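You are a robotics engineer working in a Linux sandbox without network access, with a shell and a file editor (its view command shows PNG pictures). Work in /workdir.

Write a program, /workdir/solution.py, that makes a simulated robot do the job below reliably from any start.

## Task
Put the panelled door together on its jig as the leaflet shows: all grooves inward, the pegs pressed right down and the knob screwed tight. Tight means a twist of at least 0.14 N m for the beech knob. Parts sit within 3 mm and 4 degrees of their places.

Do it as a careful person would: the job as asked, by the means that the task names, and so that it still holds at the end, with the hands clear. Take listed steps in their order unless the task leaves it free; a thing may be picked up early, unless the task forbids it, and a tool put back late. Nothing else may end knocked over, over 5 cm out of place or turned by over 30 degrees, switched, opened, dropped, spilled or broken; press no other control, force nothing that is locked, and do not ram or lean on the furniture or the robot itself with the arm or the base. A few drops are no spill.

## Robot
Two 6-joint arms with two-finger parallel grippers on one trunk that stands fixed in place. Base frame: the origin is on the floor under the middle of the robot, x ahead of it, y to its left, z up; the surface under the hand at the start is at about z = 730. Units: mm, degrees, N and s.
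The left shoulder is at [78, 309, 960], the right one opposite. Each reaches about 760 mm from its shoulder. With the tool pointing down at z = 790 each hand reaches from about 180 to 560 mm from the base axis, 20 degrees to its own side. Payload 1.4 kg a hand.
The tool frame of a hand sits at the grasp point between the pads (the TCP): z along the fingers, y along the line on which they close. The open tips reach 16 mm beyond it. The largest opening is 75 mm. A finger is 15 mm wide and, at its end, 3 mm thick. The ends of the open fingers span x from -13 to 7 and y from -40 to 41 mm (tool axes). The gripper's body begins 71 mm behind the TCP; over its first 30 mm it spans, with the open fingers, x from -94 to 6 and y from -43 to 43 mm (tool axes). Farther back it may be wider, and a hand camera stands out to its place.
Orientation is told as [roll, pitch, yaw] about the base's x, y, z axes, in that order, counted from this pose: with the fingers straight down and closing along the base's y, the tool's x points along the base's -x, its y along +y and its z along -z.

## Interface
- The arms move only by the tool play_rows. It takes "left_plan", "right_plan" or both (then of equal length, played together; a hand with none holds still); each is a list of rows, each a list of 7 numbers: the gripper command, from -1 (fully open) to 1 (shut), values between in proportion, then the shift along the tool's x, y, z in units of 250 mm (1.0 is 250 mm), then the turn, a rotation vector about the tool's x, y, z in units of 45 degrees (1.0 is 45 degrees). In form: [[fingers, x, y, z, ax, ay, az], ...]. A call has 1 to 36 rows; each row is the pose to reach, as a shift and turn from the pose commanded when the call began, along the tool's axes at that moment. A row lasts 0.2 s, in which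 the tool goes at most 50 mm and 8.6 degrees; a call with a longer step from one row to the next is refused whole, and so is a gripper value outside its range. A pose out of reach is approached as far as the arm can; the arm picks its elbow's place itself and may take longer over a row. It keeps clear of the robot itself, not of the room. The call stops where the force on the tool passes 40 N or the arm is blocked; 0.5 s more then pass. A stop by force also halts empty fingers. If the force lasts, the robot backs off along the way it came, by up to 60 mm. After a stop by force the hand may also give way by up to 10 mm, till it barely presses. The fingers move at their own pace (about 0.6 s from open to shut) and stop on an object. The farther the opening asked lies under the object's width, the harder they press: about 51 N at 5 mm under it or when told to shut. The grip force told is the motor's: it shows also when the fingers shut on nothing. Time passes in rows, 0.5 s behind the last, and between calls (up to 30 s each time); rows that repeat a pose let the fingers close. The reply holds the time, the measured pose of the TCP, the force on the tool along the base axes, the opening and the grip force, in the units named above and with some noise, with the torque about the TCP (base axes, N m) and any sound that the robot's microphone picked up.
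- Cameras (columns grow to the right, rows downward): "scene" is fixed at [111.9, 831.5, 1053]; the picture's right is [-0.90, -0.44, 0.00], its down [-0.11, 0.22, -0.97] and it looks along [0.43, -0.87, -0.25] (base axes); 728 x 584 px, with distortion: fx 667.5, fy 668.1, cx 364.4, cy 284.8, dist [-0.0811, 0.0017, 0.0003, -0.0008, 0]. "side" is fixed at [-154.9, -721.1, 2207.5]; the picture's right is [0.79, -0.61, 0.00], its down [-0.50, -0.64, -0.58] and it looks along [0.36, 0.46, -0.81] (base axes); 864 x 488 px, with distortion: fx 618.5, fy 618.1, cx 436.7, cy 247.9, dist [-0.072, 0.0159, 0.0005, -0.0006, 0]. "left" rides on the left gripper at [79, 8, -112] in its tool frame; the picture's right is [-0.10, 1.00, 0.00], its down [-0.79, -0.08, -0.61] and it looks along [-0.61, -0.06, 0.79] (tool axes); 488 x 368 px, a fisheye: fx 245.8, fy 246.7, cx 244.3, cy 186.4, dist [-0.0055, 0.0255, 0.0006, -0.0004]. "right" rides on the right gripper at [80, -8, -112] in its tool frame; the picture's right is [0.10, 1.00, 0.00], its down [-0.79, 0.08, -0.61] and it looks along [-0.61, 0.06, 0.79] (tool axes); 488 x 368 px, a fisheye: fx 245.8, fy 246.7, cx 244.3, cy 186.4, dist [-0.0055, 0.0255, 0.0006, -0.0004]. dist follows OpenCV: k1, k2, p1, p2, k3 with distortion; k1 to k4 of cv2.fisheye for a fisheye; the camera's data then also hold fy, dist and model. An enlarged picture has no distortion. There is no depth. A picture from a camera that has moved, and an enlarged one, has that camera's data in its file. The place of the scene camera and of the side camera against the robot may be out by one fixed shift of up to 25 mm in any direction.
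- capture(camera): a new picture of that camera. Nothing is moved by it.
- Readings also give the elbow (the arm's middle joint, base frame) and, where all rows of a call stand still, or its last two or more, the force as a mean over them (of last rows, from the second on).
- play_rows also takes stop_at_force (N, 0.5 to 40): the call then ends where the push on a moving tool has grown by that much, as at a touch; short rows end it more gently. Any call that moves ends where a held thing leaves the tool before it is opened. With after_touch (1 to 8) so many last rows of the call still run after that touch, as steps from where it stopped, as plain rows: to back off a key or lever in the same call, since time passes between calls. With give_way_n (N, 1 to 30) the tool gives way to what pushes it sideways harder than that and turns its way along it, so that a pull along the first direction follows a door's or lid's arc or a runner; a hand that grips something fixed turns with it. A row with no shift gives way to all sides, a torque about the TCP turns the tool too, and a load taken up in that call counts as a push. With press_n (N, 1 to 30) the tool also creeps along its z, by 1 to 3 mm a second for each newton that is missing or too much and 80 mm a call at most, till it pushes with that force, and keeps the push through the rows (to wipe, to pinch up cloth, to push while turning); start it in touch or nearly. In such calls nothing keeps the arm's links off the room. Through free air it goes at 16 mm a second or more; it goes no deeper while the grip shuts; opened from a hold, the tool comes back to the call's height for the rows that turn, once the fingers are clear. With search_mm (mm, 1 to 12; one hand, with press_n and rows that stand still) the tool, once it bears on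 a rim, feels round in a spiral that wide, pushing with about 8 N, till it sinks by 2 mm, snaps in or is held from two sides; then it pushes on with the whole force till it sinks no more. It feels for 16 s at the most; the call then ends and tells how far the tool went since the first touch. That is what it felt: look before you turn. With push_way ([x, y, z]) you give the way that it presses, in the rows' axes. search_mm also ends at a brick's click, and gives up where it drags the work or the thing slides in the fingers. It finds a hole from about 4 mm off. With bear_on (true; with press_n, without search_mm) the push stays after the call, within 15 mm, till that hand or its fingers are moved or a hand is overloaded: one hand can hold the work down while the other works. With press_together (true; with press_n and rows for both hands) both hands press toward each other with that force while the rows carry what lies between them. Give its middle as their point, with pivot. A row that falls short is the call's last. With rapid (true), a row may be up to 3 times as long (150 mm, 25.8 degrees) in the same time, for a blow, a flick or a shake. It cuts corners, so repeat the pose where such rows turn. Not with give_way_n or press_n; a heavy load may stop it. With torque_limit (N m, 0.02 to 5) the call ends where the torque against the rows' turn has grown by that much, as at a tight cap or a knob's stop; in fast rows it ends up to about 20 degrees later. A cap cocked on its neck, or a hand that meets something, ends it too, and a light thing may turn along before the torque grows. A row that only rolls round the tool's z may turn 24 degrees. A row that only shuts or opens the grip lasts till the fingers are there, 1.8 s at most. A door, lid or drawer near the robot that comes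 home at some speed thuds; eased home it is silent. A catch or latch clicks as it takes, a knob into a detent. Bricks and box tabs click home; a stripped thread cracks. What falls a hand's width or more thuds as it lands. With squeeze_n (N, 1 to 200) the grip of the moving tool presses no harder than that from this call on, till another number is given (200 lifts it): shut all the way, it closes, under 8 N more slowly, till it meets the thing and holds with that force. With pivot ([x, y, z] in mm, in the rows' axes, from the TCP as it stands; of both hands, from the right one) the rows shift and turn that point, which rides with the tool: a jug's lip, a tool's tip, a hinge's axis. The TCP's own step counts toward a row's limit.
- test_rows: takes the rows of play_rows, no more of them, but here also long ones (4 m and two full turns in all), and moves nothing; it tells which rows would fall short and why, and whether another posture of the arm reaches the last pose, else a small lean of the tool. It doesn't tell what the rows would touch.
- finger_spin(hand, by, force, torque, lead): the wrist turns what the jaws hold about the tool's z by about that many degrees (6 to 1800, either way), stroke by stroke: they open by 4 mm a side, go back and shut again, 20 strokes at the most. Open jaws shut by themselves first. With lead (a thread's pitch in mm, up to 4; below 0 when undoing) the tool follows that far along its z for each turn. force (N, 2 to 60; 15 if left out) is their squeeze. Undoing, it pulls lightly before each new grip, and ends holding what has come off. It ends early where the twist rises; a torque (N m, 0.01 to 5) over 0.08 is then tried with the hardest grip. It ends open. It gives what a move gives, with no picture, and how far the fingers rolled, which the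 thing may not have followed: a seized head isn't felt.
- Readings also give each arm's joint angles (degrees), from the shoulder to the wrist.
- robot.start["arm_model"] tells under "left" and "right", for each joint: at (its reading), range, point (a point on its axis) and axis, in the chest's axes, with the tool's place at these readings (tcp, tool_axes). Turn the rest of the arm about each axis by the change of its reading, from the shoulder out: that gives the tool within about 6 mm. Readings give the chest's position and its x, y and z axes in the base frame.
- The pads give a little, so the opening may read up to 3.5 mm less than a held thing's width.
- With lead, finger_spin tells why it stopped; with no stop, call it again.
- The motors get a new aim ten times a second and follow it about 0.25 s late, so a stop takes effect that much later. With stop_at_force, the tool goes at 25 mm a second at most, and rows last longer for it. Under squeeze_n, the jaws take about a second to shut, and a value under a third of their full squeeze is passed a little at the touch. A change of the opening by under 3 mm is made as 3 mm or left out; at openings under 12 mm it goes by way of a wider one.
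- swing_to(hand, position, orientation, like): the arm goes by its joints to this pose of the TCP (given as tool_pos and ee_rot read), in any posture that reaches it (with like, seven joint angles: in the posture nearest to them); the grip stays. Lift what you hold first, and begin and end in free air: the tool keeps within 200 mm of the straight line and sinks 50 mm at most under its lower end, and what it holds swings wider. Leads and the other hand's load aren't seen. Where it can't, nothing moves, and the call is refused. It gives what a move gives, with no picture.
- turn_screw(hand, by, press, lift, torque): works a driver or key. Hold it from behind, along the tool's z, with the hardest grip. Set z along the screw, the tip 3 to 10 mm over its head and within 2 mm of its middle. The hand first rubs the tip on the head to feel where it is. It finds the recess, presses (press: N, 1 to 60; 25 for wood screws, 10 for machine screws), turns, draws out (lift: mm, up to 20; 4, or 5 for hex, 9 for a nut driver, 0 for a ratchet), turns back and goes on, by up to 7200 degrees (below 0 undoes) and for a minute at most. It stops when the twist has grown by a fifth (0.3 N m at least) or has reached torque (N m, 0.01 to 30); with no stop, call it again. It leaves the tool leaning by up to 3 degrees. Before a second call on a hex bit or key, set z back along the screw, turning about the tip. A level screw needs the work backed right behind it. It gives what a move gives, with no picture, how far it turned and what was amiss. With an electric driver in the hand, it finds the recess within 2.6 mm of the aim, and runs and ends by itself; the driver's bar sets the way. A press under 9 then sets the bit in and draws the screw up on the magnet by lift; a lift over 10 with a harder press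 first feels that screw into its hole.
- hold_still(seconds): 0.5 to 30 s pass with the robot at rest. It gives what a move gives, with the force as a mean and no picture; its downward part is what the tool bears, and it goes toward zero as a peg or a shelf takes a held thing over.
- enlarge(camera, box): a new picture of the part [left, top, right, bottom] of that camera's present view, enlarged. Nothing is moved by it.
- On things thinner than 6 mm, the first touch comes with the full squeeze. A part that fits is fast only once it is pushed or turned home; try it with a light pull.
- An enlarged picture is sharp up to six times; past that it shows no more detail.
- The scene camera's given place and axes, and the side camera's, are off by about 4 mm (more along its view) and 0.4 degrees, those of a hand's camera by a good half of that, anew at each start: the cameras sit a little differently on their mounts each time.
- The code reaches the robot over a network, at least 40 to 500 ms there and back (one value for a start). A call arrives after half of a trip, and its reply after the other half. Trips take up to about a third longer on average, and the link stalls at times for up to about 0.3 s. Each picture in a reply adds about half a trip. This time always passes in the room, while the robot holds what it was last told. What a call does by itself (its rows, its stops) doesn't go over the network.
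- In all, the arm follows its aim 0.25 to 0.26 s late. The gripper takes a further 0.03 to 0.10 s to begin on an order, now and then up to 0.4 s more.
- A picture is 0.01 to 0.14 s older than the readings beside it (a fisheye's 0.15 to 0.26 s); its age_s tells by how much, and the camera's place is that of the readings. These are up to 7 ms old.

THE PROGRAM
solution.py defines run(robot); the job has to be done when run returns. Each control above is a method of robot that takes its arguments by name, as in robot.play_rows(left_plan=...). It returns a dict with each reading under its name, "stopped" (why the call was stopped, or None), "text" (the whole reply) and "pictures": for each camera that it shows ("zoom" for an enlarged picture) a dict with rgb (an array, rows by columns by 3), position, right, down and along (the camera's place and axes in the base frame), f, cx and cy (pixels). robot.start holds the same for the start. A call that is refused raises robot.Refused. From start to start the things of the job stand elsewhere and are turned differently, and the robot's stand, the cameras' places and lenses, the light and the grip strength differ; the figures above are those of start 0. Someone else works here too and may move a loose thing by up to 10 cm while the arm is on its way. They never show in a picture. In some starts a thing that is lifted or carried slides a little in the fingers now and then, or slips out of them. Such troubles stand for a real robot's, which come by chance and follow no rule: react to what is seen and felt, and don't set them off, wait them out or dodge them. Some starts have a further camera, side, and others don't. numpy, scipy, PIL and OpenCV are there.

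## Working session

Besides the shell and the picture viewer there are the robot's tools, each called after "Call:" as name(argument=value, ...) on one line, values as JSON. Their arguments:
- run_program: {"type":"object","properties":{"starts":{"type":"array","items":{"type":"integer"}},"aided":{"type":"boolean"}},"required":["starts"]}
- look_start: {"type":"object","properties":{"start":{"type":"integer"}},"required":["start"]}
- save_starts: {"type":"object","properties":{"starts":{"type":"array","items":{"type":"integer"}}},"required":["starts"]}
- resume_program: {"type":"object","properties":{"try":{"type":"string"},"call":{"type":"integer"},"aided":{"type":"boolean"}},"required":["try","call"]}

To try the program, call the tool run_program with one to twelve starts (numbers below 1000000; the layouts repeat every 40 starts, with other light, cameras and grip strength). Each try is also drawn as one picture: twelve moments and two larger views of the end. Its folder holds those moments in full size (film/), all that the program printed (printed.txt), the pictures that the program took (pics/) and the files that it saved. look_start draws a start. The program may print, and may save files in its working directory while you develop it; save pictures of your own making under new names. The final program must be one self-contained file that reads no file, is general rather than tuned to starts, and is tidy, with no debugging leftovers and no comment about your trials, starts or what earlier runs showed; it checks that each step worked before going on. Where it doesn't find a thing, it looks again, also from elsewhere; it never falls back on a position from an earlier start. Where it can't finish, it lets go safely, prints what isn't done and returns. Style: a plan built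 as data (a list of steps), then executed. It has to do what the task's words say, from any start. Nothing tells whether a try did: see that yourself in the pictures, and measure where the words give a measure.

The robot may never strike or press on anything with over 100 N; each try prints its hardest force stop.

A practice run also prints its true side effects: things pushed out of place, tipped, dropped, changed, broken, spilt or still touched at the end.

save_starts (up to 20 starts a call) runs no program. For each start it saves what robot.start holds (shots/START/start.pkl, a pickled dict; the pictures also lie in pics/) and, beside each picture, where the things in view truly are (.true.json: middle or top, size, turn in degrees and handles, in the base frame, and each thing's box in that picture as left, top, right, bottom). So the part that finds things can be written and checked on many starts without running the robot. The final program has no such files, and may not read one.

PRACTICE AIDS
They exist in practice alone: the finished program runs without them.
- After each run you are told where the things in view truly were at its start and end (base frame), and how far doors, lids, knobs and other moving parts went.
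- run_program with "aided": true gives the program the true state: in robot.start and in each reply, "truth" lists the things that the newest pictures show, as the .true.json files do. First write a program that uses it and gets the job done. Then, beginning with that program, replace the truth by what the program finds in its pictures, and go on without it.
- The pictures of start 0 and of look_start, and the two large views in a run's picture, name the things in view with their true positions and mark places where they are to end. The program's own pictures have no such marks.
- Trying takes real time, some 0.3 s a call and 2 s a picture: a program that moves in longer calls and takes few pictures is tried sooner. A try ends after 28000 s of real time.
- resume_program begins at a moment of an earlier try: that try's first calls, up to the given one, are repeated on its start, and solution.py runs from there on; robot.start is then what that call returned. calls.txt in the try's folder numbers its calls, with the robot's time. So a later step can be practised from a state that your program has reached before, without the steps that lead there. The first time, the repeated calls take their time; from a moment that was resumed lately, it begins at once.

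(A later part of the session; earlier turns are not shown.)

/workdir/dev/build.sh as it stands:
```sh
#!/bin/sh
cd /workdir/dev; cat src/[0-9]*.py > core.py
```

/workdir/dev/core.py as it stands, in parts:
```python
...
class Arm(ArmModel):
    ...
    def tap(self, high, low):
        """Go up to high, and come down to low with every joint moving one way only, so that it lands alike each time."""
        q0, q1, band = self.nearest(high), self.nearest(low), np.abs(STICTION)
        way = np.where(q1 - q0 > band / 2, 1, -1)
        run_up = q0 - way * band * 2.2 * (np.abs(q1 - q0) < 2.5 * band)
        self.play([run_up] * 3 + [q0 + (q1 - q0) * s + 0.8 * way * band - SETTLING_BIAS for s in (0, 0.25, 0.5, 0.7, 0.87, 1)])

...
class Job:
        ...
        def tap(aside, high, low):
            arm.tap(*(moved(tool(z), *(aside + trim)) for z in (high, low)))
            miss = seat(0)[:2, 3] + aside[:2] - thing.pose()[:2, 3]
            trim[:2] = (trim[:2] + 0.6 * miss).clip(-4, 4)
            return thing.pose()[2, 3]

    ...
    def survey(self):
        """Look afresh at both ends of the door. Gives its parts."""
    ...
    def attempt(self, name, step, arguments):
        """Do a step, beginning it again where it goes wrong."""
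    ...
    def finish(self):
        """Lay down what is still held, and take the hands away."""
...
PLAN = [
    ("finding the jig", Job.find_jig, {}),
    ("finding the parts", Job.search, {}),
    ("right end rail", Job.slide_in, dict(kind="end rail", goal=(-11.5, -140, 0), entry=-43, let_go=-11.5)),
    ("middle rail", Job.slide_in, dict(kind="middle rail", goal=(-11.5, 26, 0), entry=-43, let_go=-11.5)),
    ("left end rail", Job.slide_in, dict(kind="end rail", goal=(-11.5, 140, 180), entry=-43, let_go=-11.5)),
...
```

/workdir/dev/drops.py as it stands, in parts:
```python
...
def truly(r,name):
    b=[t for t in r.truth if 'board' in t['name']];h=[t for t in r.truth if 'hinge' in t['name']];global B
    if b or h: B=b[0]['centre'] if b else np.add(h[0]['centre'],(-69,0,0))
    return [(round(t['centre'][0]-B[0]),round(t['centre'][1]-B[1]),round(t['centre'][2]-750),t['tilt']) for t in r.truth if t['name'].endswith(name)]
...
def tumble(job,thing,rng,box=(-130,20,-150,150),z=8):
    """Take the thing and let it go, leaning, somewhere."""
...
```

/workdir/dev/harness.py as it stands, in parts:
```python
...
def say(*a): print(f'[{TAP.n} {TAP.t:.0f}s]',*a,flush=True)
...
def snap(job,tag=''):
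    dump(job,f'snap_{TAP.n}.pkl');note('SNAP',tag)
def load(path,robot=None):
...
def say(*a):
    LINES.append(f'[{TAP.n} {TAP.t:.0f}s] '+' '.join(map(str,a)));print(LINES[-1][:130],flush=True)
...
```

```bash
cd /workdir; cat dev/drops.py; cat dev/harness.py
```

```text
"""Dev only: let go of things in mid carry to see where they end."""
from harness import *
def drop(job,thing,stations,rng,row=None):
    for _ in range(3):
        was=thing.T
        try: grasp,turned=job.take(thing,stations);break
        except Trouble as e:
            say(e);job.world.put(thing,was,(0.7,0.7,0,0,0,0));job.free_hands()
    arm=grasp.arm
    way=arm.route(arm.holding(moved(turned[0],z=0)))
    k=row if row is not None else int(rng.integers(2,max(3,min(len(way),18))))
    since=thing.pose();send=arm.send
    def opened(steps,**o):
        rows=[[1.0 if i<k else 0.2,*(np.divide(s,250).tolist()),*(np.divide(t,45).tolist())] for i,(s,t) in enumerate(steps[:k+3])]
        arm.note(arm.robot.play_rows(**{arm.name+'_plan':rows}));arm.command=arm.other.command=None
        arm.load=None;job.world.let_fall(thing,since);raise Trouble('dropped')
    arm.send=opened
    try: arm.follow(way)
    except Trouble: pass
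    del arm.send
    say('dropped',thing.kind,'row',k,'of',len(way),'hand',fmt(arm.pose()@TOOL_DOWN))
def truly(r,name):
    b=[t for t in r.truth if 'board' in t['name']];h=[t for t in r.truth if 'hinge' in t['name']];global B
    if b or h: B=b[0]['centre'] if b else np.add(h[0]['centre'],(-69,0,0))
    return [(round(t['centre'][0]-B[0]),round(t['centre'][1]-B[1]),round(t['centre'][2]-750),t['tilt']) for t in r.truth if t['name'].endswith(name)]
def trial(r,job,thing,stations,rng,row=None):
    name=thing.kind.split()[-1]
    drop(job,thing,stations,rng,row)
    for k in range(3):
        try:
            job.free_hands()
            if thing.lost: job.search()
            if not k: say(' found',thing.kind,fmt(thing.T),min(truly(r,name),key=lambda t:math.dist(t[:2],thing.T[:2,3])))
            job.stand_up(thing);say(' ends',thing.kind,fmt(thing.T),min(truly(r,name),key=lambda t:math.dist(t[:2],thing.T[:2,3])));break
        except Trouble as e:
            say('T',e,truly(r,name))
            if 'not found' in str(e) or k==1: raise
_pr=core.plan_righting
def pr(arms,t):
    T=_pr(arms,t);note('righting at',(T@t.shape.axis)[:3,3].round(),'from',fmt(t.T));return T
core.plan_righting=pr
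def tumble(job,thing,rng,box=(-130,20,-150,150),z=8):
    """Take the thing and let it go, leaning, somewhere."""
    for _ in range(3):
        try: grasp,_=job.take(thing,[flat(-40,0,0,34)]);break
        except Trouble as e: say('T take',e);job.free_hands();job.stand_up(thing)
    arm=grasp.arm
    for _ in range(300):
        lean=30 if thing.kind=='peg' else 48;a=rng.uniform(0,6.28)
        T=flat(rng.uniform(*box[:2]),rng.uniform(*box[2:]),rng.uniform(0,360),z+lean/4)@pose(turn=(lean*math.cos(a),lean*math.sin(a),0))
        if arm.stretch(arm.holding(T))<4 and arm.clearance(arm.holding(T),grasp.gap,arm.obstacles())>8: break
    with contextlib.suppress(Trouble):
        arm.travel(arm.holding(T));arm.set_gap(grasp.gap+10)
    if thing.hand: arm.load=None;job.world.let_fall(thing,thing.pose())
    arm.slide(moved(arm.pose(),z=35))
_drop=drop
def use_tumble(**k):
    global drop
    drop=lambda job,thing,st,rng,row: tumble(job,thing,rng,**k)

def probe(r,job,name):
    """Log the true tilt around each call while a fallen thing is being stood up."""
    play=core.Arm.send
    def send(a,steps,**o):
        play(a,steps,**o);t=a.load
        if t is not None and t.shape.fallen and tilt_of(t.pose())>60:
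            r.capture(camera=a.name);U=t.pose()@t.shape.axis
            say('  up',len(steps),'model',round(tilt_of(U),1),U[:3,3].round(1),'true',min(truly(r,name),key=lambda x:math.dist(x[:2],U[:2,3])),a.gap)
    core.Arm.send=send
"""Development wrapper: logs calls, saves overlays and snapshots for resume_program."""
import os,sys,time,pickle,copy
os.environ.setdefault('OMP_NUM_THREADS','1')
import numpy as np
import core,dbg
from core import *
np.set_printoptions(precision=2,suppress=True,linewidth=200)
class Tap:
    def __init__(s,robot): s.r=robot;s.start=robot.start;s.Refused=robot.Refused;s.n=0;s.t=0;s.log=[];s.truth=robot.start.get('truth')
    def __getattr__(s,k):
        f=getattr(s.r,k)
        def g(**kw):
            s.n+=1;r=f(**kw);s.t=r.get('time',s.t)
            if r.get('truth'): s.truth=r['truth']
            s.log.append((s.n,k,kw,{a:b for a,b in r.items() if a!='pictures'}))
            if 'out of reach' in r.get('text',''): note('  !!',[l for l in r['text'].split('\n') if 'out of reach' in l][0][:170])
            if r.get('stopped') or r.get('heard'): (note if r.get('heard')=='snap' or 'torque_limit' in kw else say)('  !!',k,str(r.get('stopped')).split('; the comm')[0],r.get('heard'))
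            return r
        return g
TAP=None
def say(*a): print(f'[{TAP.n} {TAP.t:.0f}s]',*a,flush=True)
def ab(k): return ''.join(w[0] for w in k.split())
def fmt(T): return '(%.1f %.1f %.1f|%.1f %.1f %.1f)'%(*T[:3,3],*turn_of(T@flat(0,0,-yaw_of(T)))[:2],yaw_of(T))
def dump(job,name):
    objs=[job]+job.arms;keep=[o.robot for o in objs];rep=[(a.reply,getattr(a,'views',None)) for a in job.arms];ed=job.world.__dict__.pop('edges',None)
    for o in objs: o.robot=None
    for a in job.arms: a.reply={k:v for k,v in a.reply.items() if k!='pictures'};a.views=None
    pickle.dump(job,open(name,'wb'))
    for o,k in zip(objs,keep): o.robot=k
    for a,(r,v) in zip(job.arms,rep): a.reply,a.views=r,v
    job.world.edges=ed
def snap(job,tag=''):
    dump(job,f'snap_{TAP.n}.pkl');note('SNAP',tag)
def load(path,robot=None):
    job=pickle.load(open(path,'rb'))
    for o in [job]+job.arms: o.robot=robot
    for t in job.world.things: vars(t).pop('shape',None)
    job.world.base.shape=SHAPES["pedestal's cover"]
    class R: start=pickle.load(open('/workdir/shots/0/start.pkl','rb'))
    fresh=Job(R)
    for o,f in zip([job,job.world]+job.arms+job.world.things,[fresh,fresh.world]+fresh.arms+[fresh.world.jig]*30):
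        for k,v in vars(f).items(): vars(o).setdefault(k,v)
    if job.worker not in job.arms: job.worker=job.arms[0]
    job.arms[1].other,job.arms[0].other=job.arms
    for t in job.world.things:
        if t is not job.world.jig and hasattr(t,'misses'): t.misses=t.misses.copy()
    return job
VERBOSE=0;OVERLAY=True;LINES=[]
def note(*a):
    LINES.append(f'[{TAP.n} {TAP.t:.0f}s] '+' '.join(map(str,a)))
    if VERBOSE: print(LINES[-1],flush=True)
def say(*a):
    LINES.append(f'[{TAP.n} {TAP.t:.0f}s] '+' '.join(map(str,a)));print(LINES[-1][:130],flush=True)
_ne=core.World.normal_equations
def ne(W,arm,edges,scale): W.edges=edges;return _ne(W,arm,edges,scale)
core.World.normal_equations=ne
_take=core.World.take_in
def take_in(W,arm,views):
    T0=arm.pose();f=_take(W,arm,views);D=arm.pose()[:3,3]-T0[:3,3]
    if TAP is None: return f
    bad=' '.join(f'{ab(k.kind)}:{v.count}/{v.share:.2f}/{v.worst:.1f}' for k,v in f.items() if (v.count>15 and (v.share<.8 or v.worst<.6) or k is arm.load or k is FOCUS[0]) and k.kind!='board')
    t=arm.load or FOCUS[0]
    note(' look',arm.name[0],fmt(arm.pose()@TOOL_DOWN),'corr',D.round(1),bad,(('L' if arm.load else 'F')+fmt(t.pose())) if t else '',np.array(arm.reply[arm.name+'_ft_force']),arm.gap)
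    if OVERLAY: dbg.save(dbg.overlay(W,arm,views,1.3),f'look_{TAP.n:04d}.jpg')
    return f
core.World.take_in=take_in
FOCUS=[None]
def trace(name,show):
    f=getattr(core.Job,name)
    def g(self,*a,**k):
        note('>',name,show(*a,**k));r=f(self,*a,**k)
        if isinstance(r,bool): note('<',name,r)
        return r
    setattr(core.Job,name,g)
def _g(g,*a,**k): FOCUS[0]=g.thing;return f'{g.thing.kind} {g.arm.name} off{g.offset:.0f} tilt{g.tilt}'
for n in ('pick','put_down','feed','release'): trace(n,_g)
_tap=core.Arm.tap
def _tp(a,hi,lo):
    _tap(a,hi,lo);L=a.load.T if a.load else np.eye(4);note('  tap aim',(lo@L)[:3,3].round(1),'got',(a.pose()@L)[:3,3].round(1),a.reply[a.name+'_ft_force'])
core.Arm.tap=_tp
def _p(t,point,way): FOCUS[0]=t;return f'{t.kind} at{np.round(point,1)} by{np.round(way,1)}'
trace('push',_p)
_att=core.Job.attempt
def attempt(job,name,step,args):
    k=[p[0] for p in PLAN].index(name);dump(job,f'snap_{TAP.n}.pkl');n0=TAP.n;t0=TAP.t
    note('=====',k,name)
    _att(job,name,step,args)
    note('DONE',k,name,f'(from {n0})',fmt(FOCUS[0].pose()) if FOCUS[0] else '');SUM.append(f'{k}@{n0}');flush()
core.Job.attempt=attempt
SUM=[]
core.print=lambda *a: say(*a)
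def steps(robot,run=None,n=0,first=0,last=99,tries=None):
    """Run PLAN[first:last], from the start or from a snapshot."""
    r=tap(robot,n)
    if tries: core.TRIES=tries
    try:
        job=load(f'/workdir/runs/{run}/snap_{n}.pkl',r) if run else Job(r)
        for p in PLAN[first:last]: job.attempt(*p)
        snap(job)
        if last>=len(PLAN): job.finish()
    except (Trouble,robot.Refused) as e: say('TROUBLE',e);snap(job);job.finish()
    finally: finish()
def flush():
    pickle.dump(TAP.log,open('log.pkl','wb'));open('trace.txt','w').write('\n'.join(LINES)+'\n')
def tap(robot,n=0):
    global TAP
    TAP=Tap(robot);TAP.n=n;return TAP
T0=time.time()
def finish():
    print('real %.0f s'%(time.time()-T0),' '.join(SUM));flush()
def things(job):
    for t in job.world.things[2:]: print('  ',t.kind,'LOST' if t.lost else fmt(t.pose()))
```

```bash
cd /workdir; sh dev/build.sh; cat > solution.py <<'E'
import sys;sys.path.insert(0,'/workdir/dev')
from drops import *
def run(robot):
    r=tap(robot,378);job=load('/workdir/runs/046_start278/snap_378.pkl',r);rng=np.random.default_rng(5);core.TRIES=5
    import drops
    try:
        pegs=[t for t in job.world.things if t.kind=='peg']
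        job.survey();truly(r,'peg')
        drops.tumble(job,pegs[0],rng,box=(-70,40,-120,120),z=26)
        say(truly(r,'peg'))
        job.attempt(*PLAN[12]);say(truly(r,'peg'))
        p=[t for t in pegs if not t.fixed and t.kind=='peg' and not t.lost][0]
        drops.tumble(job,p,rng,box=(-70,40,-120,120),z=26)
        job.attempt(*PLAN[13]);say(truly(r,'peg'))
        for p in PLAN[14:16]: job.attempt(*p);say(truly(r,'peg'))
    except Trouble as e: say('TROUBLE',e)
    finally: snap(job);job.finish();finish()
E
sed -n 1,152p dev/src/2_shapes.py
```

```text
# ------------------------------------------------------------------ the parts and the gripper

DARK, SIDE, TOP, UNSURE = 0, 1, 2, -9    # how light a face looks


def ring(radius, z, count=16, x=0.0, y=0.0):
    a = np.arange(count) * 2 * math.pi / count
    return np.c_[x + radius * np.cos(a), y + radius * np.sin(a), np.full(count, float(z))]


class Shape:
    """A union of boxes (x0, x1, y0, y1, z0, z1, tone of the sides, tone of the top), long along x.

    Holes are (x, y, z, radius). It looks the same again after a turn by period.
    """
    round, fallen, tone = False, False, TOP

    def __init__(self, boxes, holes=(), period=180, step=4.0):
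        table = np.array(boxes, float)
        self.boxes, self.tones = table[:, :6].reshape(-1, 3, 2), table[:, 6:].astype(int)
        self.bounds = np.stack([self.boxes[:, :, 0].min(0), self.boxes[:, :, 1].max(0)], 1)
        self.length, self.width, self.height = self.bounds[:, 1] - self.bounds[:, 0]
        self.holes, self.period = holes, period
        self.weight = 6e-6 * np.diff(self.boxes).prod(1).sum()
        self.edges, self.edge_ways = self.sample_edges(step)

    def contains(self, points):
        p = points[:, None, :]
        return ((p > self.boxes[:, :, 0]) & (p < self.boxes[:, :, 1])).all(2).any(1)

    def sample_edges(self, step):
        """Points on the outer edges of the union, with the direction of each edge."""
        points, ways = [], []
        for box, axis in itertools.product(self.boxes, range(3)):
            a, b = (axis + 1) % 3, (axis + 2) % 3
            count = max(1, int((box[axis, 1] - box[axis, 0]) / step))
            for i, j in itertools.product((0, 1), repeat=2):
                p = np.zeros((count, 3))
                p[:, axis] = np.linspace(*box[axis], 2 * count + 1)[1::2]
                p[:, a], p[:, b] = box[a, i], box[b, j]
                around = [0.1 * (s * np.eye(3)[a] + t * np.eye(3)[b]) for s in (-1, 1) for t in (-1, 1)]
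                p = p[sum(self.contains(p + d).astype(int) for d in around) == 1]
                points.append(p)
                ways.append(np.tile(np.eye(3)[axis], (len(p), 1)))
        return np.concatenate(points), np.concatenate(ways)


class Turned(Shape):
    """A turned part with this profile of (radius, z) and maybe a waist: standing, or fallen with its foot toward -x."""
    round = True

    def __init__(self, profile, tone, waist=-1, fallen=False):
        radius, length = np.max(profile, 0)
        if fallen:
            super().__init__([block(length / 2, radius, 0, 2 * radius, UNSURE, UNSURE)], period=180 if waist < 0 else 360)
        else:
            super().__init__([block(radius, radius, 0, length, UNSURE, UNSURE)], period=15)
        skin = np.concatenate([ring(r, z, 48) for r, z in profile])
        self.axis = pose((-length / 2, 0, radius), (0, 90, 0)) if fallen else np.eye(4)
        self.skin, self.head, self.tone, self.fallen = apply(self.axis, skin), skin[:, 2] > waist, tone, fallen
        self.topples = math.atan2(profile[0][0], length / 2) / RAD    # the lean from which it no longer stands up


def block(x, y, z0, z1, side=SIDE, top=TOP):
    """A box; a single number for x or y is a half width."""
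    x, y = ((-v, v) if np.isscalar(v) else sorted(v) for v in (x, y))
    return (*x, *y, z0, z1, side, top)


def grooved(length, width, core, top=19.7):
    return [block(length, width, 0, 6.4, top=UNSURE), block(length, core, 6.4, 13.5, UNSURE), block(length, width, 13.5, top)]


def stile(groove_side):
    boxes = grooved(160, 19, (12 * groove_side, -19 * groove_side), 20)
    boxes += [block((150.5 * end, 160 * end), 19, 6.4, 13.5) for end in (-1, 1)]
    if groove_side < 0:
        boxes.append(block((STUD - 3, STUD + 3), 3, 20, 32, UNSURE, UNSURE))
    return Shape(boxes, [(x, 3 * groove_side, 20, 5.2) for x in (-PEG_Y, PEG_Y)], period=360)


def muntin(length):
    return Shape(grooved(length, 14.85, 8.3, 19.5) + [block(length + 5, 8.3, 7.8, 12.35)], step=3)


def panel(length):
    return Shape([block(length - 6.2, 21.6, 0, 7.8, UNSURE), block(length, 27.73, 7.8, 12.4),
                  block(length - 12, 16, 12.4, 18, TOP)])


def distances(shape, T, points):
    """Signed distance of each point to a shape at pose T."""
    p = apply(inv(T), points)[:, None]
    beyond = np.maximum(shape.boxes[:, :, 0] - p, p - shape.boxes[:, :, 1])
    return (np.linalg.norm(np.maximum(beyond, 0), axis=2) + np.minimum(beyond.max(2), 0)).min(1)


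def resting(shape, T, things):
    """The pose in which a shape comes to rest when it is let down at T on these things, given as (shape, pose)."""
    T = flat(T[0, 3], T[1, 3], yaw_of(T))
    sole = np.array([(x, y, box[2, 0]) for box in shape.boxes for x, y in itertools.product(
        *(np.linspace(low + 2, high - 2, 2 + int((high - low) / 7)) for low, high in box[:2]))])
    ground = np.full(len(sole), -20.0)
    for other, U in things:
        p = apply(inv(U) @ T, sole)[:, :2]
        over = ((p[:, None] > other.boxes[:, :2, 0]) & (p[:, None] < other.boxes[:, :2, 1])).all(2)
        ground = np.maximum(ground, np.where(over, other.boxes[:, 2, 1], -np.inf).max(1) + U[2, 3] + p @ U[2, :2])
    plane = np.c_[np.ones(len(sole)), sole[:, :2]]
    roll = 0 if shape.fallen else 0.7
    z, along, across = linprog((1, 0, 0), -plane, sole[:, 2] - ground, bounds=[(None, None), (-0.7, 0.7), (-roll, roll)]).x
    return T @ pose((0, 0, z), np.degrees(np.arctan((across, -along, 0))))


STUD, PEG_Y, PEG_HOME, TENON_END, TENON_SPOT = 26.0, 138.0, 3.0, 89.7, 79.0
PEG = [(3.85, 0), (5, 1.6), (5, 32.4), (3.85, 34)]
KNOB = [(10, 0), (10, 2.5), (9, 11.5), (13, 13.7), (15, 17), (15, 24), (13, 27.6), (8, 29.6), (1, 30)]
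PEG_RACK = [(-128, -205 - 38 * i) for i in range(4)]
SHAPES = {
    "board": Shape([block(173, 400, -20, 0, TOP, DARK)], step=10),
    "jig": Shape([block((89, 100), 174, 0, 11.8), block((55, 89), (160.7, 174), 0, 11.8),
                  block((55, 89), (-160.7, -174), 0, 11.8), block((-142, -114), (-333.3, -191), 0, 14.4)]),
    "pedestal": Shape([block((-70, 163), 432, 790, 853, UNSURE, UNSURE)], step=500),
    "pedestal's cover": Shape([block((-70, 166), 435, 790, 855, UNSURE, UNSURE)], step=500),    # what it may hide from a camera
    "hinge stile": stile(1),
    "knob stile": stile(-1),
    "end rail": Shape(grooved(61.85, 19.95, (-19.95, 13)) + [block(TENON_END, (-9.6, 13.6), 7.8, 12.35)],
                      [(x, 2, 12.35, 5.9) for x in (-78.1, 78.1)], period=360),
    "middle rail": Shape(grooved(61.85, 17.9, 11) + [block(TENON_END, 11.6, 7.8, 12.35)]),
    "long muntin": muntin(63.7),
    "short muntin": muntin(37.7),
    "long panel": panel(68.63),
    "short panel": panel(42.66),
    "peg": Turned(PEG, DARK),
    "knob": Turned(KNOB, TOP, 7),
    "fallen peg": Turned(PEG, DARK, fallen=True),
    "fallen knob": Turned(KNOB, TOP, 7, fallen=True),
}

# Cross-sections of a finger from its tip back: tool z, the span in tool x, the thickness.
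FINGER = np.array([[16, -2, 7, 2.5], [8, -10, 7, 4.5], [0, -18, 7, 6], [-19, -35, 7, 10.5],
                   [-35, -55, 7, 17], [-45, -90, 8, 25], [-52, -94, 8, 28], [-60, -94, 8, 28]])
TIP = 16.0
# The two outlines of an open finger that meet at its tip, as the hand's camera sees them.
FINGER_OUTLINES = [((-7, 37.3, 10), (-24, 37.9, -7)), ((7, 40, 13), (7, 43.1, -4))]


def finger_corners(gap, sign):
    """The four corners of each cross-section of one finger, in the tool frame."""
    return np.array([[(x, sign * (gap / 2 + y), z) for x in (back, front) for y in (0, thick)]
                     for z, back, front, thick in FINGER])
```

Call:
resume_program(try="046_start278", call=378, aided=true)

```text
start 278: the program ran to its end; ended at 1583 s after 278 calls; force stops 0; side effects: none; picture: runs/053_start278/film.png
truly, at the start (base frame, mm): knob stile middle [532.0, 55.0, 766.0], turned -90.0 degrees; end rail middle [447.0, 277.0, 760.0], turned -90.0 degrees; end rail middle [447.0, 417.0, 760.0], turned -90.0 degrees; middle rail middle [447.0, 347.0, 760.0], turned -90.0 degrees; long muntin middle [309.0, 345.0, 760.0], turned -90.0 degrees; short muntin middle [247.0, 325.0, 760.0], turned -90.0 degrees; long panel middle [513.0, -230.0, 759.0], turned -90.0 degrees; short panel middle [337.0, -177.0, 759.0], turned -90.0 degrees; long panel middle [426.0, -230.0, 759.0], turned -90.0 degrees; short panel middle [337.0, -294.0, 759.0], turned -90.0 degrees; walnut peg middle [257.0, -150.0, 769.0], turned -90.0 degrees; walnut peg middle [257.0, -188.0, 769.0], turned -90.0 degrees; walnut peg middle [257.0, -226.0, 769.0], turned -90.0 degrees; walnut peg middle [257.0, -264.0, 769.0], turned -90.0 degrees; beech knob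 middle [257.0, -317.0, 765.0], turned -90.0 degrees; door jig board middle [385.0, 55.0, 747.0], turned -90.0 degrees
truly, at the end (base frame, mm): knob stile middle [292.0, 55.0, 766.0], turned -90.0 degrees; end rail middle [373.0, -85.0, 760.0], turned -90.0 degrees; end rail middle [374.0, 195.0, 760.0], turned 90.0 degrees; middle rail middle [373.0, 81.0, 760.0], turned -90.0 degrees; long muntin middle [372.0, 0.0, 760.0], turned 90.0 degrees; short muntin middle [374.0, 137.0, 760.0], turned 90.0 degrees; long panel middle [334.0, -1.0, 759.0], turned -90.0 degrees; short panel middle [412.0, 137.0, 759.0], turned -90.0 degrees; long panel middle [411.0, -1.0, 759.0], turned -90.0 degrees; short panel middle [335.0, 137.0, 759.0], turned -90.0 degrees; walnut peg middle [451.0, 193.0, 770.0], turned -27.0 degrees; walnut peg middle [295.0, 193.0, 770.0], turned -164.0 degrees; walnut peg middle [451.0, -83.0, 770.0], turned 46.0 degrees; walnut peg middle [295.0, -83.0, 770.0], turned -56.0 degrees; beech knob middle [257.0, -317.0, 765.0], turned -90.0 degrees
[393 887s] [(47, 17, 25, 90), (-129, -242, 19, 0), (-129, -280, 19, 0), (-129, -318, 19, 0)]
[430 962s] [(48, 17, 25, 90), (-89, 138, 20, 0), (-128, -281, 19, 0), (-128, -319, 19, 0)]
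[477 1136s] left peg of the hinge stile: no hand can take the fallen peg to its place. Trying again.
[561 1328s] [(66, 138, 20, 180), (-90, 138, 20, 0), (-10, -30, 25, 90), (-128, -319, 19, 0)]
[593 1385s] [(66, 138, 20, 180), (-90, 138, 20, 0), (-10, -30, 25, 90), (-89, -138, 20, 0)]
[593 1385s] right peg of the hinge stile: no hand can take the fallen peg to its place. Trying again.
[607 1459s] right peg of the hinge stile: no hand can take the fallen peg to its place. Trying again.
[655 1576s] [(66, 138, 20, 180), (-90, 138, 20, 0), (66, -138, 20, 0), (-90, -138, 20, 0)]
real 826 s 12@393 13@441 14@561 15@593
```

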